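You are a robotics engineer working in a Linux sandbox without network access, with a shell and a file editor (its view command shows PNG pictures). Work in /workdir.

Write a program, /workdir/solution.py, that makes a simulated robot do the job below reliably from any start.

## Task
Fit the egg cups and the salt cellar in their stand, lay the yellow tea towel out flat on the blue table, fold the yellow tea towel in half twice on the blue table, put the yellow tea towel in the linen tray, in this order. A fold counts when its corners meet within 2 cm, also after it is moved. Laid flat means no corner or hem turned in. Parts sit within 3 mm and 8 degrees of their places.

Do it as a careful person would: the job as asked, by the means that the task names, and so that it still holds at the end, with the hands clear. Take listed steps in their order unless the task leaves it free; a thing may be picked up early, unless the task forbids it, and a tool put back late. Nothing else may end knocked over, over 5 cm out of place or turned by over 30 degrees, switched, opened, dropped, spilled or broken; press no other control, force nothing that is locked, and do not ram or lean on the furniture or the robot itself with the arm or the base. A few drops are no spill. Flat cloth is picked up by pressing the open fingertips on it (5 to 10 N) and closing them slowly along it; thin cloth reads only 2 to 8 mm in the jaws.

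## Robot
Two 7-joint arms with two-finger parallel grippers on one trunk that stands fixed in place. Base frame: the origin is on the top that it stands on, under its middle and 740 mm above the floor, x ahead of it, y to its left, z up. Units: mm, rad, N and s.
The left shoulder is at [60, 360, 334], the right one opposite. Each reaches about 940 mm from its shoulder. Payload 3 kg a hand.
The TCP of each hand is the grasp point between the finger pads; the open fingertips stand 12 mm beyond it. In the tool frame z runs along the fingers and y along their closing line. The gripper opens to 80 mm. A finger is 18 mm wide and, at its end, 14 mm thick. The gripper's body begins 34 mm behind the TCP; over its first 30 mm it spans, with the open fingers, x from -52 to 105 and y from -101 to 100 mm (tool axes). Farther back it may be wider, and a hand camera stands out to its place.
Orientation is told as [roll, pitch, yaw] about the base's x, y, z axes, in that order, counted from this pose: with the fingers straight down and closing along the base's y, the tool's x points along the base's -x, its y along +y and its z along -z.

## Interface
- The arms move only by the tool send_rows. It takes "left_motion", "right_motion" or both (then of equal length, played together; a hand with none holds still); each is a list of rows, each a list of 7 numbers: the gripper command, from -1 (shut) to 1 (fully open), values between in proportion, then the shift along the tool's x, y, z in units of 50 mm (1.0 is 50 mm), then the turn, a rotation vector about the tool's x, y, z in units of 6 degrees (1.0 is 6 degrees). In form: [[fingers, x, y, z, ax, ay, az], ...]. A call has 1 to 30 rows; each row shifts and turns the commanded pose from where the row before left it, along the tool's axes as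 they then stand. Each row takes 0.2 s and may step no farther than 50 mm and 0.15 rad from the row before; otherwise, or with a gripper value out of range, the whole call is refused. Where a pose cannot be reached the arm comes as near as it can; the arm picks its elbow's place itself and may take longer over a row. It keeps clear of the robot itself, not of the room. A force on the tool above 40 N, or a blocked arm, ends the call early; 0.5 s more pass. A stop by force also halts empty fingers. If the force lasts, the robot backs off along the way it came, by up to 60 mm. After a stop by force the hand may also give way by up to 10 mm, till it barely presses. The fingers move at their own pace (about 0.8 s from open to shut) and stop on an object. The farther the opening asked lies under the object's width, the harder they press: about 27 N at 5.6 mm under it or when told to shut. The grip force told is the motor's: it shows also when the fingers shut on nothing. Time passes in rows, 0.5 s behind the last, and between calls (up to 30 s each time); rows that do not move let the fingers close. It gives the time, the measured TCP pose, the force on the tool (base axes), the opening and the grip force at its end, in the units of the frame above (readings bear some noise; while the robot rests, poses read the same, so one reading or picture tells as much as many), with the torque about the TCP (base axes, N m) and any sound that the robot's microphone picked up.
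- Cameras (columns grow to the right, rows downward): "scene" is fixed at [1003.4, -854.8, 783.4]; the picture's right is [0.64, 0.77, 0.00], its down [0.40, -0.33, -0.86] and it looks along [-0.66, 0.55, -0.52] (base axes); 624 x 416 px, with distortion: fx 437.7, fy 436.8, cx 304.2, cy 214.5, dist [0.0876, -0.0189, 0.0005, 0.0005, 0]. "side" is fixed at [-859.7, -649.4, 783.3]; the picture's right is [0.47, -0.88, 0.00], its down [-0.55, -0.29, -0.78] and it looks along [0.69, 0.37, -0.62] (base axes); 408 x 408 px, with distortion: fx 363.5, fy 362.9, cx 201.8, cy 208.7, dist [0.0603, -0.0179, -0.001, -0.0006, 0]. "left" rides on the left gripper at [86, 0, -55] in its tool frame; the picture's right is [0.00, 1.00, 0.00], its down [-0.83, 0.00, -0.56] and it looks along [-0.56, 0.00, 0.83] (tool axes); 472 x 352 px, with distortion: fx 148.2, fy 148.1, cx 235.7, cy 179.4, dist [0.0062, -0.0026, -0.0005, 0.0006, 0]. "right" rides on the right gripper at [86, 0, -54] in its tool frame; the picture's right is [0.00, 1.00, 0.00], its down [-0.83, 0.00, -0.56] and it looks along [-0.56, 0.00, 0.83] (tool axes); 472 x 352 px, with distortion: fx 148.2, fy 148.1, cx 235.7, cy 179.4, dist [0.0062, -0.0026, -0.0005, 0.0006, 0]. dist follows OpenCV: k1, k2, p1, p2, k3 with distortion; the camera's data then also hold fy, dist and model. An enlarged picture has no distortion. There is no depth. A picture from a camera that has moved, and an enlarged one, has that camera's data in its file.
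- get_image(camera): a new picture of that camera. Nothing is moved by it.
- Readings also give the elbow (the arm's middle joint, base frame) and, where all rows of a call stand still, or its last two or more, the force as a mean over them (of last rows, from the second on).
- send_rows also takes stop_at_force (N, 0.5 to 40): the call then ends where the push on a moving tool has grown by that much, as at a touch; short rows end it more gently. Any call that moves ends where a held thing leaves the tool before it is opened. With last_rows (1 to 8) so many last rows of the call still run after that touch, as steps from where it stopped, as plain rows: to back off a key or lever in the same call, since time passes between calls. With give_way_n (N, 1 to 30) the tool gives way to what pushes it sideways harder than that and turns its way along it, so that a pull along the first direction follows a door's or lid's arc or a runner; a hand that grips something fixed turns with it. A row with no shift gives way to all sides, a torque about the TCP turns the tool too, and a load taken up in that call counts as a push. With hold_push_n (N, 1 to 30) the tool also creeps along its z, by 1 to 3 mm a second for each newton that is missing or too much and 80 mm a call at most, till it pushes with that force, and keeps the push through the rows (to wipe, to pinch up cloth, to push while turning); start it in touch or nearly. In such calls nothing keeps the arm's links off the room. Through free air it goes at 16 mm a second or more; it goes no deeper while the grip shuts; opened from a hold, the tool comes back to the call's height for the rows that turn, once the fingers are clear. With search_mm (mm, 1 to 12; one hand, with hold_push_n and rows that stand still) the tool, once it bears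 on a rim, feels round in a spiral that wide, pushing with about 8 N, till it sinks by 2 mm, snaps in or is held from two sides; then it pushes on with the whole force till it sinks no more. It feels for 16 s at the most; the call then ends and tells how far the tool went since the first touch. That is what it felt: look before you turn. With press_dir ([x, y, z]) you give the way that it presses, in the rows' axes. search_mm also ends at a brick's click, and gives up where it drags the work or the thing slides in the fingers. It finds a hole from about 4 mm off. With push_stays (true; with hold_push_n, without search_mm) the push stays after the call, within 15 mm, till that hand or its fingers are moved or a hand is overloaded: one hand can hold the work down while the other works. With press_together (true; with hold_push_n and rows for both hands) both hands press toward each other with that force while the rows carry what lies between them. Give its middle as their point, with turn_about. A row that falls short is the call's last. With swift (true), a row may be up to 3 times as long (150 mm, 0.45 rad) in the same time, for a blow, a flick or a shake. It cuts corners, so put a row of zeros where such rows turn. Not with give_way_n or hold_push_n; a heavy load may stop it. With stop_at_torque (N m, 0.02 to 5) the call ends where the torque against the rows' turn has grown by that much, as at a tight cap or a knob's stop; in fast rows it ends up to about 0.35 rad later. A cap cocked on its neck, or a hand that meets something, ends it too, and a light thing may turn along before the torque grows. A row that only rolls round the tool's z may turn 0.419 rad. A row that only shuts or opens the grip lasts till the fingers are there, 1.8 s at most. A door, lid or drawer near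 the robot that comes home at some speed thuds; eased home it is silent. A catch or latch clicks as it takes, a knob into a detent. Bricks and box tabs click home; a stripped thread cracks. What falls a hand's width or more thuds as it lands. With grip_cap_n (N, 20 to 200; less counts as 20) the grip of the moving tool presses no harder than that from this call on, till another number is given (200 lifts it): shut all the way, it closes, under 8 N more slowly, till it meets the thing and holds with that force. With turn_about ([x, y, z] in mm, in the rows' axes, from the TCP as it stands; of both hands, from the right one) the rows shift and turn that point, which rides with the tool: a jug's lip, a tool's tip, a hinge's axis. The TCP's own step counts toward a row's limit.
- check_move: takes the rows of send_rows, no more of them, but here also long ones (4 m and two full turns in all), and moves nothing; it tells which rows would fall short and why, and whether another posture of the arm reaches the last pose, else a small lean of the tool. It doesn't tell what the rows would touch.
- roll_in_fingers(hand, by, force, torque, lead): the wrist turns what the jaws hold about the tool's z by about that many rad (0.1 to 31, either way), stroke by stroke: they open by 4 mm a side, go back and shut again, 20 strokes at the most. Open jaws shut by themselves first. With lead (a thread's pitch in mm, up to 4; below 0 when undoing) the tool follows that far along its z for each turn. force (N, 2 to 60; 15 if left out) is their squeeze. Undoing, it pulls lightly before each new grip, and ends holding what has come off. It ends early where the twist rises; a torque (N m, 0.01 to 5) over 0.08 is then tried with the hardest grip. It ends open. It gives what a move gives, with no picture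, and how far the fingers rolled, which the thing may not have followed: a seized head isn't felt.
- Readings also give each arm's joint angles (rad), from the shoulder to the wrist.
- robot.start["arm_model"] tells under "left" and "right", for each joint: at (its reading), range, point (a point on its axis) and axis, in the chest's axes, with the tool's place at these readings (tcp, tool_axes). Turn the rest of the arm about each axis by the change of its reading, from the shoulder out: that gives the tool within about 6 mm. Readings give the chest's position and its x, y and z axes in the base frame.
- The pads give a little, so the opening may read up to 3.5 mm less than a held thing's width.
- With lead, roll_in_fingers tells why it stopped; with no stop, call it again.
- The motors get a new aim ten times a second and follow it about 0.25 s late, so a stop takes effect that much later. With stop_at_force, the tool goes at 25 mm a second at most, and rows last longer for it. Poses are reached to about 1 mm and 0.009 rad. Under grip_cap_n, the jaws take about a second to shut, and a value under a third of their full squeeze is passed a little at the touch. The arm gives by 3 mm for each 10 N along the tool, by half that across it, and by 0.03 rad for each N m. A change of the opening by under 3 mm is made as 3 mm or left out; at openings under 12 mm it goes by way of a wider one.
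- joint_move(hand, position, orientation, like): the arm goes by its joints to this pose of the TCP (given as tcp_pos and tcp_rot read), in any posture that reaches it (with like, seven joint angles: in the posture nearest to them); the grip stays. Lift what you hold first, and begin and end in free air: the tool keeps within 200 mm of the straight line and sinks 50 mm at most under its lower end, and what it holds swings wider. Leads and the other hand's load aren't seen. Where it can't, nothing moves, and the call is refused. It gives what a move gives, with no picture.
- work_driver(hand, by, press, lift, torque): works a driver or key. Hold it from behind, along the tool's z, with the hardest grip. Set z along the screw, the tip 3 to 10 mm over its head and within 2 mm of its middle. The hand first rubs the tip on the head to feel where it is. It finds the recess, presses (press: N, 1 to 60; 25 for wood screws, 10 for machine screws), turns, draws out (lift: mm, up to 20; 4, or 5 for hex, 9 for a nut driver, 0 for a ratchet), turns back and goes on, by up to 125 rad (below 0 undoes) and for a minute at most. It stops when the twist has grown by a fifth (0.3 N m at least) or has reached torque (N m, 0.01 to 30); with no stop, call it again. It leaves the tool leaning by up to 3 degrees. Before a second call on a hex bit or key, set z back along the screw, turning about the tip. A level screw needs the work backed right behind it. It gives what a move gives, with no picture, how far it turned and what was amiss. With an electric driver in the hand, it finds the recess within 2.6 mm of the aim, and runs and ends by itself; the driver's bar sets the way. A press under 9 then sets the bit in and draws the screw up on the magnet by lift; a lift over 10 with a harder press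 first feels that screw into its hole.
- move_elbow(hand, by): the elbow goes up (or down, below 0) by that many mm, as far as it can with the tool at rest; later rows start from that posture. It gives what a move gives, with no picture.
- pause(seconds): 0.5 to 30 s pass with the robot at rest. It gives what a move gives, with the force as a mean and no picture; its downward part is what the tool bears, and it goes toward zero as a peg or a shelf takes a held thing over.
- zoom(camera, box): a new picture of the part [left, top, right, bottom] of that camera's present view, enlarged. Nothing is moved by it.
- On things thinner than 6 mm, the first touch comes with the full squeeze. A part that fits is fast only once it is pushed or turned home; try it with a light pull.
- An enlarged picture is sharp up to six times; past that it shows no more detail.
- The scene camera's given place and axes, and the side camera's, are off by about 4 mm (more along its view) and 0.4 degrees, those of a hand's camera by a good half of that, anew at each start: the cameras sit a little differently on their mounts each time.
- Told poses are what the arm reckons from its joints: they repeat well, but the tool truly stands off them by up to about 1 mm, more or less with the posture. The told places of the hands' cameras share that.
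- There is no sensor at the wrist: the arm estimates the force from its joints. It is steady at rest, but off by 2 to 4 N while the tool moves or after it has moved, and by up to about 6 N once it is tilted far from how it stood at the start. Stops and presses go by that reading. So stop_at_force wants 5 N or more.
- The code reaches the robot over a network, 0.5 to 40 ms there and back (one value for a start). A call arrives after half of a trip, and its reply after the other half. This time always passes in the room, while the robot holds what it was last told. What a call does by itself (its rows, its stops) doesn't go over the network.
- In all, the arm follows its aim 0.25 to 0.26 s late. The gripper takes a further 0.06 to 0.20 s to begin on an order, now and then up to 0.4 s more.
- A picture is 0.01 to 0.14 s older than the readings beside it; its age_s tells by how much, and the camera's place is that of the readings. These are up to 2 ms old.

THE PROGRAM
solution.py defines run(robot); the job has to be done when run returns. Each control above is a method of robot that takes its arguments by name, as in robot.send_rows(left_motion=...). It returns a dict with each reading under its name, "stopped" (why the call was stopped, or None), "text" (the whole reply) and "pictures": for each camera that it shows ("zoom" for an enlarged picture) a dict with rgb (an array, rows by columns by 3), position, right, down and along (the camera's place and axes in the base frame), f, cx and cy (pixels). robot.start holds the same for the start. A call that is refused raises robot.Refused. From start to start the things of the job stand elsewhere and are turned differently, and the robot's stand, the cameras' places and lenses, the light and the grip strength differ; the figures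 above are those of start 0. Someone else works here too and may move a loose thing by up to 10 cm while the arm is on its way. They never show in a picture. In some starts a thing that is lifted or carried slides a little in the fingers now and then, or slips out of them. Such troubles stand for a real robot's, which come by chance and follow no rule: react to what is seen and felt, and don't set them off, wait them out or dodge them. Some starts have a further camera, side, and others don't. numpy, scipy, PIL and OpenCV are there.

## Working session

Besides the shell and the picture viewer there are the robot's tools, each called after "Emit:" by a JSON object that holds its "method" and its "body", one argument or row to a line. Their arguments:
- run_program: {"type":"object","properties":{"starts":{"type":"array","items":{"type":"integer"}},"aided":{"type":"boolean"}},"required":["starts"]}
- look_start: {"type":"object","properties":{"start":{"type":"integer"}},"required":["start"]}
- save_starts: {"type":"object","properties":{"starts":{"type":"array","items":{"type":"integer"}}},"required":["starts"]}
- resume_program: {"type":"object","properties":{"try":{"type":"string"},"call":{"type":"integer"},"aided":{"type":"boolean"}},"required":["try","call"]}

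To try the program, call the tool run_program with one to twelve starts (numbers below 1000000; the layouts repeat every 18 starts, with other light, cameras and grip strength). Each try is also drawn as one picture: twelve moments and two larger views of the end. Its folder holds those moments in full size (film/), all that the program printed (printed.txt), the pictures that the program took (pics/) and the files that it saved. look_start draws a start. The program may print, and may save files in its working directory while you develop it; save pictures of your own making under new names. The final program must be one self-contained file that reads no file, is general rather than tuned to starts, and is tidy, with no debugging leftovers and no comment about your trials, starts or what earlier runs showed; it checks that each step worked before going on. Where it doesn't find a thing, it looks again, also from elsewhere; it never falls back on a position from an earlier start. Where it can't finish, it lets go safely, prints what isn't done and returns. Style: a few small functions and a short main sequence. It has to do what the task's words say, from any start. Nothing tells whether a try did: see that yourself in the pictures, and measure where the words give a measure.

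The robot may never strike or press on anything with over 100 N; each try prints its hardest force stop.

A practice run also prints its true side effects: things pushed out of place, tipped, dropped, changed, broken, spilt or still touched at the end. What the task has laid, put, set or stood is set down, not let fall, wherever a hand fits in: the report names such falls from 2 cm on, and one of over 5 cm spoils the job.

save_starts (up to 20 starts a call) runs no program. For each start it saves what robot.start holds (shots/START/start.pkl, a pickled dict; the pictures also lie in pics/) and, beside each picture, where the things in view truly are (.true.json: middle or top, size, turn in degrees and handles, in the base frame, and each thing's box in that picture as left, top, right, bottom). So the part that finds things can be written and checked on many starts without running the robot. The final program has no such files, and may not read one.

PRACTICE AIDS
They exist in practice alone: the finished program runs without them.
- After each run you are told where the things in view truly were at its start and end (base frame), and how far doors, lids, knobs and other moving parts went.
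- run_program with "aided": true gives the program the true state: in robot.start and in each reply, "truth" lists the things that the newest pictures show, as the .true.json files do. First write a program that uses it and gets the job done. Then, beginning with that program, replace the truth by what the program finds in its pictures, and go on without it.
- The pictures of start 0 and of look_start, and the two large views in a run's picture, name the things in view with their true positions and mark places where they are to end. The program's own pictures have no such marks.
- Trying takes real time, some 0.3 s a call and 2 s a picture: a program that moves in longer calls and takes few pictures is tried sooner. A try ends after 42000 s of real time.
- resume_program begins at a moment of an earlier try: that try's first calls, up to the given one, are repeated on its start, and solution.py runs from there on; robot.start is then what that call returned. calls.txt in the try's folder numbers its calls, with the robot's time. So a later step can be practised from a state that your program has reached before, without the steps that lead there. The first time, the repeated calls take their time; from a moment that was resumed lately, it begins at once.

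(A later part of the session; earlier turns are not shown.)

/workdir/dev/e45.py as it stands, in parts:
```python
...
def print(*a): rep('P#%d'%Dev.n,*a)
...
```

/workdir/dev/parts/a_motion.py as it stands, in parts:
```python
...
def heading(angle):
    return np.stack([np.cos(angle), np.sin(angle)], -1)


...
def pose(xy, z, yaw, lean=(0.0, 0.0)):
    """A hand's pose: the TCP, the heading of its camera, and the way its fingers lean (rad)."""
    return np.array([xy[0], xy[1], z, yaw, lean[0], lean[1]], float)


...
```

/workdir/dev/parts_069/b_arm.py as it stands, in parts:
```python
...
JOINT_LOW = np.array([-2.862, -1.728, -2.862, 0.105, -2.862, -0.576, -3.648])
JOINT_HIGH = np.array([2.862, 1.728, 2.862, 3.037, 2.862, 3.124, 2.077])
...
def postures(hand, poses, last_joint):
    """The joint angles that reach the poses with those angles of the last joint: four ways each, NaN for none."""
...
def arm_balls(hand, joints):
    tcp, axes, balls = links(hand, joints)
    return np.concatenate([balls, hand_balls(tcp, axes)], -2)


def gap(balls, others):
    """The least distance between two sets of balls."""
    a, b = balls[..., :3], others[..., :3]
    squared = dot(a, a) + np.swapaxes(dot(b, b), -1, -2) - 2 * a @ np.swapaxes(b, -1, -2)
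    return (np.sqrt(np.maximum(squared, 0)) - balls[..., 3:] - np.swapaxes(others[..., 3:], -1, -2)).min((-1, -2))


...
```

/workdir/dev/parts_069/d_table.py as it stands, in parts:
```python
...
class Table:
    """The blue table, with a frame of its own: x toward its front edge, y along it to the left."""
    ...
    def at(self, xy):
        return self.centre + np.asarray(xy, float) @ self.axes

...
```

```bash
cd /workdir/dev; cat e43.py; cat ../runs/070*/rep.txt | head -80; cat devlib.py
```

```text
def stack(): c=tc(); return 'G%d x%s y%s z%s'%(max(eval(gaps())),S(c[:,0]),S(c[:,1]),S(c[:,2]))
def edge_pose(table, x, y, z, opening, lean=(-.8,0)):
    xy = table.at((FRONT + x, y))
    p = pose(xy, z, wrist_yaw("right", xy, np.pi / 2 + table.angle), np.array(lean) @ table.axes)
    return shifted(p, *axes_of(p) @ [0.0, opening / 2, -12.0])
def grip_edge(rig, table, y, lean=(-.8,0)):
    hand = "right"
    joints, costs = present_space(rig, table, hand).best_postures(edge_pose(table, 30, y, 90, 80,lean)[None, None])
    if not np.isfinite(costs[0]) or not travel(rig, table, hand, joints[0]): raise Trouble("the right arm cannot get to the table's edge")
    rig.opening[hand] = 80.0
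    rig.go({hand: [edge_pose(table, 62, y, 15, 80,lean)]})
    rig.go({hand: [edge_pose(table, x, y, -38, 80,lean) for x in (50, 10)]}, step=15.0)
    rig.go({hand: [edge_pose(table, 10, y, 5, 80,lean)]}, step=6.0)
    rig.jaws({hand: CLOSING}, {hand: axes_of(rig.aim[hand])[:, 1] / 2})
    check_hold(rig, [hand])
def fold_again(rig,table,patch,V):
    c=patch.corners; rep('patch',S(c))
    along=unit(c[0]-c[3]); way=-across(along); point=patch.brink(c[3]+22*way,along)+9*along
    rig.go({"right": [table.pose("right", (300, c[2,1]-120), 300, np.pi / 2)], "left": [table.pose("left", point, 200, 0.0)]})
    if pinch(rig,table,{'left':(point,along)},42.,layers=2,roll=.09,sweep=-1.): raise Trouble('missed')
    rig.shift(['left'],dz=-22); rep('left',stack())
    grip_edge(rig,table,c[2,1]+18); rep('grips',Dev.n,rig.width('left'),rig.width('right'),stack()); snap(rig,'grip',(330,-120),0,110)
    a={h:np.r_[table.of(rig.aim[h]),rig.aim[h][2]] for h in HANDS}
    b={'left':np.r_[c[0]+(a['left'][:2]-c[3])*[1,-1],22],'right':np.r_[a['right'][0]+c[0,0]-c[3,0]+V.get('dx',0),c[1,1]-18+V.get('dy',0),V.get('z',20)]}
    yaw0=rig.aim['right'][3]; path={h:[] for h in HANDS}; pw=V.get('p',1.4); lean1=np.array(V.get('lean',(-.65,.2)))
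    for u in np.linspace(-1,1,13)[1:]:
        k=(u+1)/2; up=V.get('H',135)*(1-abs(u)**pw)**(1/pw); P={h:a[h]+(b[h]-a[h])*k for h in HANDS}
        path['left'].append(pitched(table.at(P['left'][:2]),P['left'][2]+up*.92,rig.aim['left'][3],0))
        path['right'].append(pose(table.at(P['right'][:2]),P['right'][2]+up,yaw0-np.interp(u,(-1,-.6,.4,1),(0,1.1,1.7,V.get('roll',2.7))),((1-k)*np.array((-.8,0))+k*lean1)@table.axes))
    rig.go({h:p[:6] for h,p in path.items()},24.); rep('top',stack()); snap(rig,'top',(300,30),50,220)
    rig.go({h:p[6:] for h,p in path.items()},24.); rep('laid',stack(),rig.width('right')); snap(rig,'laid',(330,150),0,110)
    rig.jaws({'left':[24.],'right':[V.get('open',16.)]}); rep('open',stack())
    rig.go({'right':[shifted(rig.aim['right'],*np.r_[45*table.axes[0],15])],'left':[shifted(rig.aim['left'],dz=30)]},14.)
    patch=survey(rig,table); rep('F2',stack(),sizes(patch)); snap(rig,'folded',(290,110),0,160)
    return patch
def edge_pair(table,centre,span,z,turn,lean):
    pair=table.pair(centre,span,z,turn); xy=pair['right'][:2]
    pair['right']=pose(xy,z,wrist_yaw('right',xy,table.angle+turn),lean*heading(table.angle+np.pi/2+turn)); return pair
def load_tray(rig,table,patch,V):
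    c=patch.corners; slide_tray(rig, table, (145.0, 420.0, 0.1), (135.0, 415.0, np.pi / 2), (40.0, 380.0, np.pi / 2), np.array((10,70,np.pi/2))); rep('AT',Dev.n,S(c))
    along=unit(c[2]-c[3]); inward=across(along); point=patch.brink(c[3]+22*along,inward)+9*inward
    rig.go({"left": [table.pose("left", point, 200, 0.0)]})
    if pinch(rig,table,{'left':(point,inward)},42.,layers=3,roll=.09,sweep=-1.): raise Trouble('missed')
    rig.shift(['left'],dz=-22); rep('left',stack())
    grip_edge(rig,table,c[2,1]+V.get('in',22)); rep('grips',Dev.n,rig.width('left'),rig.width('right'),stack())
    centre,span,turn=hold(rig,table); span+=2
    follow(rig,[edge_pair(table,centre+d,span,z,turn,l) for d,z,l in(((-5,25),90,.7),((-20,70),225,.5))],30.); rig.raise_elbows(); centre=centre+(-20,70)
    (x,y),angle=table.tray; y-=4; out=np.array([FRONT+55,y])
    follow(rig,[edge_pair(table,centre+(out-centre)*k*k,span,225,turn*(1-k),.5) for k in np.linspace(0,1,7)[1:]],40.); rig.raise_elbows()
    rep('hang',stack(),rig.width('right')); snap(rig,'lhang',(430,70),130,200)
    follow(rig,[edge_pair(table,np.array([a,y]),span,z,0,.4) for a,z in((out[0],93),(FRONT-10,75),(270,55),(190,60))],28.); rep('drawn',stack()); snap(rig,'lover',(250,70),30,220)
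    follow(rig,[edge_pair(table,table.tray[0]+turned((-4.,i),angle),span,z,angle-np.pi/2,.35) for i,z in((-145,75),(-80,85),(20,70),(55,45),(68,30))],20.); rep('laid',stack())
    rig.jaws({'left':[24.],'right':[18.]}); rig.rise(HANDS,100); snap(rig,'loaded',table.tray[0],0,220); rep('LD',stack())
@guarded
def run(robot):
    rig,T=resumed(robot); rig.camera_error=dict(left=np.array([-4.2,.1]),right=np.array([1.7,1.])); V=variant()
    p=survey(rig,T) if tw()['lies_open']>.8 else towel_on_table(rig,T)
    if tw()['lies_open']>.8: p=fold_once(rig,T,p); rep('AT',Dev.n,S(tc()))
    p=fold_again(rig,T,p,V)
    if V.get('load'): load_tray(rig,T,p,V)
ptak l1.7/31
grips 1.7 4.6 G353 x[401,399,404,399] y[-148,200,195,-151] z[23,-17,-9,25]
sv#33 A0.21 [182,205,182,197] m6
F2 G10 x[402,396,401,402] y[215,217,214,220] z[-18,-26,-22,-21] [182,205,182,197]
tray #47 [6,107,90]
sv#51 A0.21 [182,205,181,197] m6
F2 G10 x[402,396,401,402] y[215,217,214,220] z[-18,-26,-22,-21] [182,205,181,197]
ptak l2.6/31
grips 2.6 6.3 G12 x[404,401,404,401] y[197,195,195,201] z[-17,-29,-25,-22]
hang G48 x[456,413,443,450] y[-34,-38,-55,-37] z[139,118,131,121]
LD G18 x[39,49,50,51] y[-44,-51,-51,-46] z[27,19,32,15]

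# ======================= development only
import os, time, builtins, traceback, pickle
np.set_printoptions(precision=1, suppress=True, linewidth=200, formatter={'float': lambda v: '%.1f' % v, 'int': lambda v: '%d' % v})
def log(*a):
    with open('log.txt', 'a') as f: builtins.print(*a, file=f)
def rep(*a):
    log('REP',*a)
    with open('rep.txt','a') as f: builtins.print(*a,file=f)
def S(a): return str(np.round(np.asarray(a,float)).astype(int).tolist()).replace(' ','')
try: START = int(os.getcwd().split('start')[-1])
except Exception: START = 0
VAR = START // 18
class Dev:
    truth = {}; n = 0; t0 = time.time(); k = 0; tag = ''; table = None; cams = {}
def note_truth(r):
    for name in {t['name'] for t in r.get('truth') or []}:
        Dev.truth[name] = [t for t in r['truth'] if t['name'] == name]
_call = Rig.call
def dev_call(self, name, **k):
    t = time.time(); r = _call(self, name, **k); note_truth(r); Dev.n += 1
    if name == 'check_move':
        if 'short' in r['text']: log('#%d' % Dev.n, 'check', r['text'][:260].replace('\n', ' | '))
    elif name in ('zoom','get_image'):
        p=next(iter(r['pictures'].values())) if name=='get_image' else r['pictures']['zoom']; Dev.k+=1; f='s%02d_%s_%s'%(Dev.k,Dev.tag,k['camera'][0])
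        cv2.imwrite(f+'.png',np.ascontiguousarray(p['rgb'][:,:,::-1])); log('#%d'%Dev.n,f)
        pickle.dump(({a:b for a,b in p.items() if a!='rgb'},{a:b for a,b in self.state.items() if a not in('pictures','truth')},dict(Dev.truth)),open(f+'.pkl','wb'))
    elif 'left_tcp_pos' in r:
        hs = [h for h in HANDS if h + '_motion' in k or k.get('hand') == h] or list(HANDS); T=Dev.table
        def P(h):
            m=self.measured(h); return np.r_[T.of(m),m[2],np.degrees(m[3]-T.angle),np.degrees(m[4:]@T.axes.T)] if T else np.r_[m[:3],np.degrees(m[3:])]
        log('#%d' % Dev.n, name[:9], 't', r['t'], *['%s %s F%s w%s/%s q%s e%s' % (h[0], P(h), S(r[h + '_wrist_force']), r[h + '_width'], r[h + '_grip_force'], str([round(float(v), 2) for v in r[h + '_joint angles']]).replace(' ', ''), S(r[h + '_elbow'])) for h in hs],
            (r['stopped'] or '')[:90], *[(a, r[a]) for a in r if name!='move_elbow' and any(w in a for w in('reach','short','sound','heard'))])
        if r['stopped'] and 'its limit' in r['stopped']: rep('!%s #%d'%(r['stopped'].split(' at ')[1][:5],Dev.n),Dev.tag)
    return r
Rig.call = dev_call
def snap(rig, tag, xy=(190,100), z=0, r=380, cam='scene'):
    old=Dev.tag; Dev.tag=tag
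    if cam not in Dev.cams: Dev.cams[cam] = rig.robot.start['pictures'].get(cam) or rig.call('get_image', camera=cam)['pictures'][cam]
    p = Dev.cams[cam]; d = np.r_[Dev.table.at(xy),z] - p['position']; z = d @ p['along']; u = p['f'] * (d @ p['right']) / z + p['cx']; v = p['f'] * (d @ p['down']) / z + p['cy']; w = p['f'] * r / z
    H, W = p['rgb'].shape[:2]; w=min(w,W/2); u=np.clip(u,w,W-w); v=np.clip(v,w*H/W,H-w*H/W)
    rig.call('zoom', camera=cam, box=[float(u - w), float(v - w * H / W), float(u + w), float(v + w * H / W)]); Dev.tag=old
def guarded(f):
    def run(robot):
        note_truth(robot.start)
        try: f(robot)
        except Exception as e:
            log(traceback.format_exc()); rep('EXC #%d'%Dev.n, repr(e)[:150], [x.name for x in traceback.extract_tb(e.__traceback__)][2:])
        log('REAL', int(time.time() - Dev.t0))
    return run
def true_table():
    t=Dev.truth['blue table'][0]; Dev.table=Table(t['top'][:2],wrap(np.radians(t['yaw'])+np.pi/2)); return Dev.table
def tw(): return Dev.truth['yellow tea towel'][0]
def tc(): c=np.array(tw()['own_corners']); return np.c_[Dev.table.of(c),c[:,2]]
def tell(tag,*more):
    if 'yellow tea towel' not in Dev.truth: return rep(tag,*more)
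    c=tc(); rep(tag,'#%d'%Dev.n,tw()['lies_open'],'top',int(tw()['top_z']),S([length(c[i]-c[i-1]) for i in range(4)]),*more); log('corners',S(c))
def gaps(): c=tc(); return S([length(c[i]-c[j]) for i,j in((0,3),(1,2),(0,1),(2,3),(0,2),(1,3))])
def watch(name,after=None):
    f=globals()[name]
    def g(*a,**k):
        old=Dev.tag; Dev.tag=name if name not in('survey','towel_on_table','pinch','stretch') else old; log('>>',name)
        try: r=f(*a,**k)
        finally: Dev.tag=old
        if after: after(r,*a,**k)
        return r
    globals()[name]=g
```

```bash
cd /workdir/dev; ls ../runs/069* -d; grep -n '^#' ../runs/070*/log.txt | tail -32 | cut -c1-420; echo; for d in ../runs/069*; do cat $d/rep.txt; grep '^#' $d/log.txt | tail -18 | cut -c1-420; done
```

```text
../runs/069_start115
92:#58 send_rows t 664.7 l [200.9 29.8 15.9 4.5 -0.3 5.1] F[2,-3,-1] w41.9/0.1 q[0.81,0.55,-0.08,2.27,-0.15,0.33,0.18] e[227,194,560] 
93:#59 send_rows t 666.1 l [201.0 29.8 15.5 4.5 -0.3 4.9] F[1,-4,2] w42.2/1.4 q[0.81,0.55,-0.07,2.27,-0.15,0.33,0.17] e[228,194,560] 
94:#60 send_rows t 667.2 l [201.0 29.8 15.4 4.5 -0.3 4.7] F[0,-4,4] w42.2/0.7 q[0.8,0.55,-0.07,2.27,-0.14,0.33,0.17] e[228,195,560] 
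95:#61 send_rows t 669.9 l [200.1 51.7 15.5 4.6 -0.1 5.3] F[1,-4,5] w2.6/31.3 q[0.78,0.55,-0.08,2.27,-0.15,0.32,0.14] e[233,200,560] 
96:#62 send_rows t 670.6 l [199.1 52.0 15.8 4.6 -0.3 5.3] F[3,-3,1] w2.6/31.0 q[0.77,0.55,-0.08,2.27,-0.15,0.32,0.14] e[233,200,560] 
97:#63 send_rows t 671.7 l [199.1 51.6 55.2 4.6 -0.5 5.2] F[2,-4,-2] w2.6/31.1 q[0.77,0.45,-0.07,2.29,-0.15,0.41,0.13] e[216,218,584] 
99:#64 send_rows t 672.5 l [199.0 51.6 33.7 4.6 -0.5 5.2] F[2,-2,1] w2.6/30.9 q[0.77,0.5,-0.07,2.28,-0.15,0.36,0.14] e[226,209,571] 
102:#65 joint_mov t 678.1 r [385.3 55.1 126.7 -269.9 -46.0 0.0] F[-2,0,2] w16.5/0.1 q[0.22,0.67,0.04,1.68,0.67,1.33,-0.88] e[314,-299,530] 
103:#66 send_rows t 679.0 r [418.7 55.8 52.2 90.2 -45.9 -0.4] F[-1,2,0] w79.9/0.1 q[0.21,0.87,0.0,1.54,0.67,1.32,-0.94] e[347,-297,476] 
104:#67 send_rows t 681.0 r [366.4 55.9 -1.2 90.0 -45.8 -0.4] F[-2,0,1] w79.9/0.0 q[0.26,0.91,0.05,1.62,0.71,1.17,-0.97] e[350,-280,462] 
105:#68 send_rows t 683.1 r [366.2 55.9 42.0 90.0 -45.8 -0.4] F[0,2,2] w79.9/0.1 q[0.25,0.82,0.05,1.67,0.7,1.21,-0.94] e[337,-285,491] 
106:#69 send_rows t 686.0 r [392.2 56.5 16.1 90.0 -46.1 -0.2] F[-2,3,8] w6.3/15.7 q[0.22,0.91,0.04,1.57,0.68,1.23,-0.95] e[352,-291,463] 
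108:#70 send_rows t 688.1 l [182.3 121.7 227.1 1.9 5.2 0.3] F[8,-9,-3] w2.6/31.2 q[0.56,0.02,-0.02,2.36,0.03,0.67,-0.23] e[137,314,648] r [367.5 126.2 225.1 91.7 -0.6 -0.0] F[-8,5,-1] w5.0/30.6 q[0.69,0.46,-0.21,1.72,0.12,0.98,-0.38] e[235,-237,581] 
109:#71 send_rows t 688.9 l [182.0 119.9 225.0 1.9 4.8 0.2] F[11,-10,-1] w2.6/31.0 q[0.56,0.03,-0.02,2.36,0.03,0.67,-0.23] e[138,313,648] r [369.9 126.3 224.8 91.9 -0.2 -0.2] F[-10,7,-1] w5.0/30.7 q[0.69,0.46,-0.21,1.72,0.12,0.98,-0.39] e[236,-237,580] 
112:#72 send_rows t 692.0 l [428.1 200.1 220.3 -90.3 6.0 1.3] F[-3,-7,0] w2.6/31.4 q[0.48,0.79,0.06,1.2,-0.04,1.04,-1.82] e[308,225,497] r [433.4 15.3 226.7 -0.0 0.9 0.4] F[2,3,-2] w4.6/30.9 q[0.85,0.25,-0.52,2.07,0.15,0.84,1.03] e[188,-276,623] 
113:#73 send_rows t 692.8 l [430.3 201.2 225.0 -90.0 6.3 1.3] F[-5,-9,-2] w2.6/30.8 q[0.48,0.79,0.06,1.18,-0.04,1.05,-1.82] e[309,225,497] r [429.8 14.0 226.1 0.3 0.3 0.5] F[7,7,0] w4.6/31.0 q[0.85,0.24,-0.52,2.08,0.16,0.84,1.02] e[187,-277,623] 
115:#74 s12_lhang_s
116:#75 send_rows t 696.4 l [431.4 199.6 138.9 -90.1 2.4 17.7] F[-9,-9,-1] w2.6/30.9 q[0.06,1.15,0.93,1.14,-1.21,1.26,-1.31] e[365,276,417] r [429.7 15.3 122.9 0.2 0.3 0.8] F[10,9,0] w5.0/30.7 q[0.38,0.4,-0.02,2.12,0.02,0.61,1.12] e[246,-288,593]  ('left hand out of reach, approached as far as the arm can', 'row 4 (row 4: the arm would meet the other arm; short by 19.0 mm and 0.07 rad)')
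117:#76 send_rows t 697.4 l [430.4 203.5 107.8 -89.9 0.6 22.4] F[-9,-8,2] w2.6/31.0 q[0.12,1.19,0.85,1.11,-1.26,1.26,-1.28] e[364,261,403] r [430.5 12.2 91.4 0.0 -0.1 0.6] F[7,8,-3] w7.9/31.0 q[0.37,0.46,-0.02,2.12,0.03,0.55,1.11] e[261,-284,580]  ('left hand out of reach, approached as far as the arm can', 'row 2 (row 2: the arm would meet the other arm; short by 13.0 mm and 0.052 rad)')
118:#77 send_rows t 700.1 l [188.5 206.2 58.5 -90.3 -0.0 -2.2] F[-8,-14,-1] w2.6/31.6 q[-0.69,0.97,1.07,2.1,-1.14,0.89,-1.27] e[325,484,480] r [189.6 14.4 62.0 -0.2 -0.0 -0.5] F[12,10,0] w5.3/31.6 q[0.75,0.43,0.03,2.29,-0.02,0.43,1.59] e[210,-217,586] 
119:#78 send_rows t 703.9 l [-51.8 208.5 31.0 -90.5 -0.0 -2.1] F[-6,-12,10] w2.6/30.5 q[-1.31,0.72,1.08,2.7,-1.44,0.61,-1.29] e[191,572,546] r [-51.6 15.7 33.9 -0.6 -0.3 -0.4] F[9,12,1] w5.9/31.5 q[1.37,0.61,-0.15,2.07,0.2,0.48,1.86] e[121,-120,547] 
120:#79 send_rows t 704.6 l [-52.1 206.0 30.2 -90.3 -0.1 -4.5] F[-4,-10,8] w2.6/31.3 q[-1.33,0.74,1.08,2.7,-1.39,0.62,-1.34] e[189,577,541] r [-53.1 14.7 32.1 -0.6 -0.4 -0.3] F[9,10,5] w5.3/30.6 q[1.37,0.61,-0.15,2.08,0.21,0.47,1.86] e[121,-119,546] 
121:#80 send_rows t 711.5 l [-53.2 204.0 32.0 -90.3 -0.1 -4.8] F[4,-2,-2] w23.8/0.1 q[-1.33,0.74,1.09,2.71,-1.38,0.62,-1.35] e[187,577,543] r [-52.0 18.6 35.0 -0.7 -0.5 0.6] F[-1,0,0] w18.5/0.1 q[1.38,0.61,-0.15,2.08,0.2,0.46,1.87] e[120,-120,547] 
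122:#81 send_rows t 713.6 l [-51.9 209.3 127.8 -89.7 -0.1 -4.2] F[3,-2,-1] w23.8/0.0 q[-1.77,0.7,1.64,2.79,-1.03,0.79,-1.56] e[101,572,579] r [-54.1 8.4 125.9 -0.0 0.1 -1.4] F[0,0,-1] w18.5/0.5 q[1.41,0.4,-0.19,2.12,0.14,0.66,1.91] e[107,-168,594] 
123:#82 s13_loaded_s
126:#83 joint_mov t 716.5 r [149.6 -19.1 256.0 -2.0 -4.3 7.2] F[0,-1,0] w18.5/0.0 q[1.03,-0.11,-0.18,2.45,0.08,0.67,1.61] e[96,-329,657] 
127:#84 joint_mov t 720.9 r [640.1 -613.0 359.7 -59.5 4.5 1.7] F[0,0,-1] w18.5/0.1 q[-0.77,-0.32,-0.23,2.35,-0.03,1.03,0.84] e[31,-358,659] 
128:#85 joint_mov t 724.6 r [-30.0 -849.1 460.2 -120.2 0.1 -0.1] F[0,0,0] w18.5/0.1 q[-2.54,-0.53,-0.31,2.24,-0.15,1.42,0.1] e[121,-287,646] 
131:#86 joint_mov t 726.9 l [82.2 173.5 152.2 -101.9 0.8 5.7] F[1,0,-2] w23.8/0.0 q[-1.19,0.38,1.5,2.57,-0.83,0.65,-1.57] e[182,442,626] 
132:#87 joint_mov t 729.5 l [147.7 115.3 245.3 -99.6 -3.6 17.6] F[1,-1,-2] w23.8/0.0 q[-0.08,-0.07,0.7,2.39,-0.36,0.86,-1.66] e[104,310,654] 
133:#88 joint_mov t 731.3 l [120.4 112.5 350.2 -90.0 0.2 -0.0] F[3,-1,-2] w23.8/0.0 q[0.52,-0.29,0.01,2.34,0.01,1.09,-1.83] e[50,364,660] 
134:#89 s14_see_tray_l

VAR load=1,H=150
patch [[155,205],[372,201],[372,-158],[152,-156]]
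p l1.3/30
left G357 x[397,398,404,401] y[-153,201,195,-156] z[-15,-17,-10,-6]
grips 23 1.3 4.0 G351 x[402,398,404,400] y[-143,201,195,-147] z[26,-17,-9,26]
top G276 x[401,398,404,398] y[20,211,207,21] z[180,-18,-10,182]
laid G60 x[401,398,407,402] y[184,214,211,186] z[34,-18,-7,34] 3.6
open G58 x[406,397,404,408] y[187,214,209,190] z[32,-19,-10,29]
sv#35 A0.21
F2 G14 x[402,395,399,400] y[204,214,210,210] z[-15,-20,-15,-14] [182,208,182,200]
tray #49 [6,66,90]
AT 49 [[161,195],[369,210],[375,28],[176,13]]
p l3.0/12
left G16 x[402,397,400,400] y[195,206,202,202] z[-5,-15,-9,-6]
grips 66 3.0 5.0 G15 x[411,407,407,405] y[194,205,202,202] z[-2,-11,-4,-2]
hang G43 x[442,419,431,440] y[-69,-86,-87,-63] z[129,97,109,106] 4.6
drawn G21 x[300,316,313,317] y[-74,-83,-83,-68] z[10,1,6,4]
laid G22 x[70,85,83,87] y[-73,-83,-82,-68] z[19,6,10,9]
LD G18 x[71,85,82,87] y[-73,-81,-81,-66] z[12,6,10,9]
#58 send_rows t 637.9 l [198.1 44.4 17.0 4.2 0.0 5.1] F[4,-2,7] w3.0/13.5 q[0.69,0.55,-0.0,2.27,-0.28,0.33,0.24] e[241,211,562] 
#59 send_rows t 638.6 l [197.1 43.7 17.3 4.2 -0.1 5.1] F[4,-1,3] w3.0/13.1 q[0.69,0.54,-0.0,2.28,-0.28,0.33,0.24] e[240,212,562] 
#60 send_rows t 639.8 l [196.4 43.6 54.9 4.2 -0.1 5.0] F[1,-2,-1] w3.0/12.8 q[0.67,0.44,0.02,2.31,-0.25,0.4,0.21] e[223,229,585] 
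#61 send_rows t 640.5 l [195.9 43.5 33.3 4.3 -0.3 5.1] F[2,-2,0] w3.0/13.1 q[0.68,0.5,0.01,2.29,-0.27,0.36,0.23] e[233,219,572] 
#62 joint_mov t 646.0 r [386.2 50.5 126.7 -270.1 -45.8 -0.1] F[-1,2,2] w15.5/0.1 q[0.24,0.66,0.02,1.7,0.68,1.33,-0.88] e[312,-298,533] 
#63 send_rows t 646.9 r [418.1 50.5 52.3 90.5 -46.0 -0.2] F[-1,1,2] w79.9/0.0 q[0.2,0.85,0.02,1.56,0.66,1.3,-0.95] e[346,-301,480] 
#64 send_rows t 648.9 r [365.6 51.2 -0.6 90.2 -45.8 -0.1] F[-2,1,2] w79.9/0.1 q[0.24,0.9,0.07,1.64,0.7,1.15,-0.98] e[349,-284,466] 
#65 send_rows t 651.0 r [365.0 51.1 42.3 90.3 -45.9 -0.2] F[-1,1,0] w79.9/0.0 q[0.25,0.8,0.05,1.69,0.71,1.2,-0.95] e[335,-285,494] 
#66 send_rows t 653.9 r [391.8 51.8 15.5 90.0 -46.0 0.0] F[-3,4,8] w5.0/31.0 q[0.22,0.9,0.04,1.59,0.69,1.22,-0.97] e[350,-291,467] 
#67 send_rows t 656.0 l [175.7 113.6 226.3 1.9 5.0 -0.0] F[5,-6,-2] w3.0/13.2 q[0.36,0.0,0.19,2.39,0.03,0.67,-0.22] e[131,316,650] r [371.3 119.6 225.6 92.1 -28.7 -1.0] F[-3,3,-1] w4.6/30.9 q[0.38,0.56,0.0,1.54,0.47,1.3,-0.63] e[282,-271,557] 
#68 send_rows t 660.2 l [429.7 164.7 226.3 -90.3 4.1 0.7] F[-1,-4,-1] w3.0/13.3 q[0.39,0.8,0.26,1.19,-0.21,1.11,-1.7] e[312,232,497] r [429.6 -33.3 225.5 -0.1 0.1 29.2] F[4,2,1] w4.6/30.9 q[0.46,0.02,-0.1,2.48,0.87,0.27,0.35] e[143,-328,648] 
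#69 s14_lhang_s
#70 send_rows t 664.8 l [191.0 165.8 59.8 -90.2 -0.0 -4.7] F[3,-4,-3] w3.0/13.1 q[-0.59,0.87,1.01,2.15,-1.0,0.78,-1.28] e[323,453,504] r [188.2 -32.7 60.3 -0.1 -0.0 23.2] F[4,3,1] w4.6/31.0 q[1.0,0.45,-0.06,2.25,2.34,-0.06,-0.61] e[178,-184,583] 
#71 s15_lover_s
#72 send_rows t 668.6 l [-55.1 166.5 31.9 -90.4 0.1 -4.6] F[1,-7,6] w3.0/13.4 q[-1.16,0.56,0.99,2.78,-1.34,0.43,-1.27] e[205,523,577] r [-57.1 -32.7 30.8 -0.1 0.2 20.7] F[6,2,4] w5.0/31.2 q[1.41,0.71,0.06,1.9,2.29,-0.35,-0.13] e[99,-94,519] 
#73 send_rows t 670.5 l [-55.1 166.1 33.7 -90.5 0.1 -4.6] F[3,-2,-1] w24.1/0.1 q[-1.17,0.56,1.0,2.78,-1.33,0.43,-1.27] e[204,521,579] r [-57.4 -32.6 31.5 -0.1 0.3 21.2] F[0,-2,-1] w17.5/0.0 q[1.43,0.71,0.04,1.91,2.29,-0.34,-0.11] e[94,-93,520] 
#74 send_rows t 673.9 l [-56.5 167.0 129.5 -90.0 0.1 -4.7] F[4,-2,-1] w24.1/0.1 q[-1.92,0.52,1.87,2.91,-0.8,0.62,-1.63] e[89,513,621] r [-57.6 -34.1 129.0 -0.1 0.0 20.1] F[0,-1,-1] w17.5/0.1 q[1.16,0.54,0.31,1.9,2.4,-0.55,-0.34] e[128,-139,564] 
#75 s16_loaded_s
```

```bash
cd /workdir/dev; cat > t37.py <<'EOF'
import glob,sys
exec(''.join(open(f).read() for f in sorted(glob.glob('parts/*.py'))))
np.set_printoptions(precision=2,suppress=True,linewidth=200)
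TS=dict(A=Table((210,-100),0),B=Table((290,134),-np.pi/4),C=Table((290,205),-np.pi/4))
def nat(h,p):
    J=postures(h,p[None],np.linspace(JOINT_LOW[6],JOINT_HIGH[6],1500))[0]
    ok=((J>JOINT_LOW)&(J<JOINT_HIGH)).all(1)&(J[:,5]>-.0)
    if not ok.any(): return None
    J=J[ok]; return J[np.argmin(abs(J[:,2])+.01*abs(J[:,4]))]
for ty in (110,150):
 for lean,pl in (((0,0),0),((0,.2),.2),((-.2,.2),.2),((.2,.2),.2),((-.3,.3),.2)):
  print('tray y',ty,'lean',lean,'left pitch',pl)
  for k,T in TS.items():
    out=[]
    for x,z in ((430,225),(430,93),(365,75),(190,60),(90,85),(-12,70),(-55,30)):
        y=ty+12; span=186
        L=T.pose('left',(x,y+span/2),z,-np.pi/2,z>100); 
        L[4:]+=pl*heading(T.angle-np.pi/2)
        xy=T.at((x,y-span/2)); R=pose(xy,z,T.angle,np.array(lean)@T.axes)
        jl,jr=nat('left',L),nat('right',R)
        if jl is None or jr is None: out.append('   none%s%s        '%('L' if jl is None else ' ','R' if jr is None else ' ')); continue
        out.append('g%3d %.1f/%.1f %.1f/%.2f'%(gap(arm_balls('left',jl),arm_balls('right',jr)),jl[3],jl[5],jr[3],jr[5]))
    print(' ',k,' | '.join(out))
EOF
python3 t37.py
```

```text
tray y 110 lean (0, 0) left pitch 0
  A g 15 1.9/0.9 1.8/0.94 | g 15 1.9/0.7 1.8/0.69 | g 25 2.1/0.5 2.1/0.55 | g 25 2.6/0.2 2.6/0.29 | g 25 2.9/0.2 2.8/0.26 | g 16 2.9/0.4 3.0/0.14 | g 16 2.9/0.3 2.9/0.00
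  B g 20 1.2/1.0 2.0/0.86 | g-44 1.1/1.0 2.1/0.59 | g  9 1.4/0.8 2.1/0.52 | g  0 2.2/0.5 2.2/0.44 | g -7 2.5/0.4 2.2/0.50 | g-16 2.8/0.2 2.1/0.52 | g-20 2.8/0.0 2.0/0.48
  C g  3 1.2/1.2 1.9/0.90 | g  3 1.3/1.0 1.9/0.64 | g  0 1.6/0.8 2.0/0.58 | g-10 2.3/0.4 2.0/0.53 | g-18 2.6/0.4 2.0/0.60 | g-24 2.8/0.2 1.8/0.64 | g-25 2.8/0.0 1.7/0.62
tray y 110 lean (0, 0.2) left pitch 0.2
  A g 51 1.9/0.8 1.9/0.83 | g 37 2.0/0.6 1.9/0.59 | g 30 2.2/0.4 2.1/0.45 | g -3 2.6/0.2 2.6/0.19 | g  8 2.9/0.1 2.8/0.13 | g 40 2.9/1.7 2.8/0.04 | g  3 3.0/0.0 2.7/0.04
  B g 49 1.1/1.1 2.2/0.60 | g  5 1.1/1.0 2.2/0.32 | g 51 1.4/1.0 2.3/0.24 | g 43 2.1/0.6 2.4/0.13 | g 41 2.4/0.6 2.3/0.20 | g 42 2.7/0.4 2.2/0.23 | g 49 2.7/0.3 2.1/0.20
  C g 51 1.1/1.3 2.1/0.62 | g 50 1.1/1.1 2.1/0.36 | g 47 1.5/0.9 2.1/0.28 | g 41 2.2/0.6 2.2/0.22 | g 41 2.5/0.6 2.1/0.31 | g 45 2.7/0.5 2.0/0.36 | g 51 2.7/0.3 1.9/0.34
tray y 110 lean (-0.2, 0.2) left pitch 0.2
  A g 51 1.9/0.8 1.7/1.11 | g 44 2.0/0.6 1.7/0.89 | g 37 2.2/0.4 2.0/0.74 | g  8 2.6/0.2 2.5/0.46 | g 18 2.9/0.1 2.7/0.39 | g 41 2.9/1.7 2.9/0.27 | g 19 3.0/0.0 2.8/0.24
  B g 50 1.1/1.1 2.1/0.78 | g -7 1.1/1.0 2.1/0.53 | g 51 1.4/1.0 2.2/0.43 | g 51 2.1/0.6 2.3/0.26 | g 46 2.4/0.6 2.3/0.23 | g 43 2.7/0.4 2.2/0.18 | g 46 2.7/0.3 2.1/0.13
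  C g 51 1.1/1.3 2.0/0.76 | g 51 1.1/1.1 2.0/0.53 | g 51 1.5/0.9 2.1/0.44 | g 46 2.2/0.6 2.1/0.29 | g 44 2.5/0.6 2.1/0.29 | g 44 2.7/0.5 2.0/0.26 | g 49 2.7/0.3 1.9/0.23
tray y 110 lean (0.2, 0.2) left pitch 0.2
  A g 51 1.9/0.8 2.0/0.54 | g 47 2.0/0.6 2.0/0.29 | g 37 2.2/0.4 2.2/0.16 | g-37 2.6/0.2 2.5/0.01 | g-31 2.9/0.1 2.7/0.00 | g 41 2.9/1.7 2.7/0.05 | g 40 3.0/0.0 2.7/0.14
  B g 46 1.1/1.1 2.2/0.48 | g -6 1.1/1.0 2.2/0.22 | g 47 1.4/1.0 2.3/0.19 | g 43 2.1/0.6 2.3/0.18 | g 44 2.4/0.6 2.3/0.29 | g 49 2.7/0.4 2.1/0.54 | g 51 2.7/0.3 2.0/0.47
  C g 48 1.1/1.3 2.1/0.54 | g 47 1.1/1.1 2.1/0.29 | g 45 1.5/0.9 2.1/0.28 | g 44 2.2/0.6 2.1/0.30 | g 46 2.5/0.6 2.1/0.41 | g 51 2.7/0.5 1.9/0.71 | g 49 2.7/0.3 1.8/0.66
tray y 110 lean (-0.3, 0.3) left pitch 0.2
  A g 60 1.9/0.8 1.6/1.22 | g 60 2.0/0.6 1.7/1.01 | g 60 2.2/0.4 1.9/0.86 | g 29 2.6/0.2 2.4/0.59 | g 36 2.9/0.1 2.7/0.52 | g 50 2.9/1.7 2.9/0.41 | g 36 3.0/0.0 2.8/0.38
  B g 60 1.1/1.1 2.1/0.78 | g  4 1.1/1.0 2.1/0.58 | g 44 1.4/1.0 2.2/0.48 | g 42 2.1/0.6 2.3/0.30 | g 58 2.4/0.6 2.3/0.23 | g 53 2.7/0.4 2.2/0.14 | g 54 2.7/0.3 2.1/0.10
  C g 60 1.1/1.3 2.0/0.75 | g 60 1.1/1.1 2.0/0.55 | g 57 1.5/0.9 2.1/0.46 | g 58 2.2/0.6 2.1/0.28 | g 54 2.5/0.6 2.1/0.23 | g 53 2.7/0.5 2.0/0.16 | g 41 2.7/0.3 1.9/0.12
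tray y 150 lean (0, 0) left pitch 0
  A g 14 1.9/0.9 1.7/0.97 | g 14 2.0/0.6 1.7/0.73 | g 25 2.2/0.5 2.0/0.59 | g 25 2.7/0.2 2.5/0.33 | g 23 3.0/0.3 2.7/0.30 | g -6 2.9/0.6 2.8/0.19 | g -9 2.9/0.5 2.9/0.03
  B g 19 1.2/0.9 1.9/0.91 | g-67 1.1/1.0 1.9/0.66 | g  4 1.4/0.9 2.0/0.58 | g -5 2.1/0.5 2.1/0.51 | g-13 2.4/0.4 2.1/0.57 | g-21 2.7/0.2 2.0/0.59 | g-24 2.8/0.1 1.9/0.56
  C g  0 1.2/1.1 1.7/0.96 | g -8 1.2/1.0 1.8/0.72 | g -4 1.5/0.8 1.8/0.66 | g-15 2.2/0.5 1.9/0.61 | g-22 2.5/0.4 1.8/0.68 | g-25 2.7/0.2 1.7/0.72 | g-24 2.8/0.1 1.6/0.71
tray y 150 lean (0, 0.2) left pitch 0.2
  A g 51 2.0/0.8 1.8/0.84 | g 39 2.0/0.6 1.8/0.61 | g 32 2.2/0.4 2.0/0.47 | g  6 2.7/0.2 2.5/0.20 | g 21 3.0/0.1 2.7/0.13 | g 34 3.0/0.4 2.8/0.04 | g-29 3.0/0.2 2.6/0.02
  B g 48 1.1/1.1 2.0/0.64 | g -8 1.1/1.0 2.0/0.38 | g 50 1.3/1.0 2.1/0.30 | g 42 2.0/0.7 2.2/0.20 | g 40 2.4/0.6 2.2/0.27 | g 42 2.6/0.5 2.1/0.30 | g 48 2.7/0.3 2.0/0.27
  C g 48 1.0/1.3 1.9/0.67 | g 38 1.0/1.1 1.9/0.42 | g 45 1.4/1.0 2.0/0.35 | g 40 2.1/0.7 2.0/0.30 | g 41 2.4/0.6 2.0/0.38 | g 46 2.6/0.5 1.8/0.43 | g 51 2.6/0.4 1.7/0.42
tray y 150 lean (-0.2, 0.2) left pitch 0.2
  A g 51 2.0/0.8 1.6/1.13 | g 42 2.0/0.6 1.6/0.91 | g 34 2.2/0.4 1.9/0.76 | g  4 2.7/0.2 2.4/0.47 | g 24 3.0/0.1 2.7/0.40 | g 26 3.0/0.4 2.8/0.27 | g-10 3.0/0.2 2.7/0.22
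  B g 50 1.1/1.1 2.0/0.81 | g -3 1.1/1.0 2.0/0.58 | g 51 1.3/1.0 2.1/0.48 | g 49 2.0/0.7 2.2/0.31 | g 45 2.4/0.6 2.2/0.29 | g 43 2.6/0.5 2.1/0.24 | g 45 2.7/0.3 2.0/0.19
  C g 50 1.0/1.3 1.8/0.81 | g 48 1.0/1.1 1.9/0.58 | g 51 1.4/1.0 1.9/0.49 | g 45 2.1/0.7 2.0/0.35 | g 43 2.4/0.6 2.0/0.35 | g 44 2.6/0.5 1.9/0.34 | g 48 2.6/0.4 1.8/0.30
tray y 150 lean (0.2, 0.2) left pitch 0.2
  A g 51 2.0/0.8 2.0/0.56 | g 51 2.0/0.6 2.0/0.31 | g 51 2.2/0.4 2.2/0.18 | g-20 2.7/0.2 2.5/0.00 | g-16 3.0/0.1 2.6/0.00 | g 34 3.0/0.4 2.7/0.05 | g 33 3.0/0.2 2.6/0.12
  B g 40 1.1/1.1 2.1/0.53 | g-12 1.1/1.0 2.1/0.28 | g 46 1.3/1.0 2.1/0.25 | g 43 2.0/0.7 2.2/0.26 | g 44 2.4/0.6 2.2/0.35 | g 50 2.6/0.5 2.0/0.42 | g 51 2.7/0.3 1.9/0.58
  C g 42 1.0/1.3 2.0/0.60 | g 33 1.0/1.1 2.0/0.36 | g 44 1.4/1.0 2.0/0.34 | g 44 2.1/0.7 2.0/0.38 | g 47 2.4/0.6 1.9/0.48 | g 51 2.6/0.5 1.8/0.57 | g 33 2.6/0.4 1.6/0.58
tray y 150 lean (-0.3, 0.3) left pitch 0.2
  A g 60 2.0/0.8 1.6/1.23 | g 60 2.0/0.6 1.6/1.02 | g 54 2.2/0.4 1.8/0.87 | g 19 2.7/0.2 2.4/0.59 | g 40 3.0/0.1 2.6/0.52 | g 18 3.0/0.4 2.8/0.40 | g -3 3.0/0.2 2.7/0.37
  B g 59 1.1/1.1 2.0/0.80 | g  7 1.1/1.0 2.0/0.61 | g 53 1.3/1.0 2.0/0.51 | g 56 2.0/0.7 2.2/0.32 | g 56 2.4/0.6 2.2/0.26 | g 53 2.6/0.5 2.1/0.17 | g 54 2.7/0.3 2.0/0.13
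  C g 60 1.0/1.3 1.9/0.77 | g 50 1.0/1.1 1.9/0.59 | g 60 1.4/1.0 1.9/0.49 | g 57 2.1/0.7 2.0/0.32 | g 53 2.4/0.6 2.0/0.27 | g 53 2.6/0.5 1.9/0.21 | g 45 2.6/0.4 1.8/0.17
```

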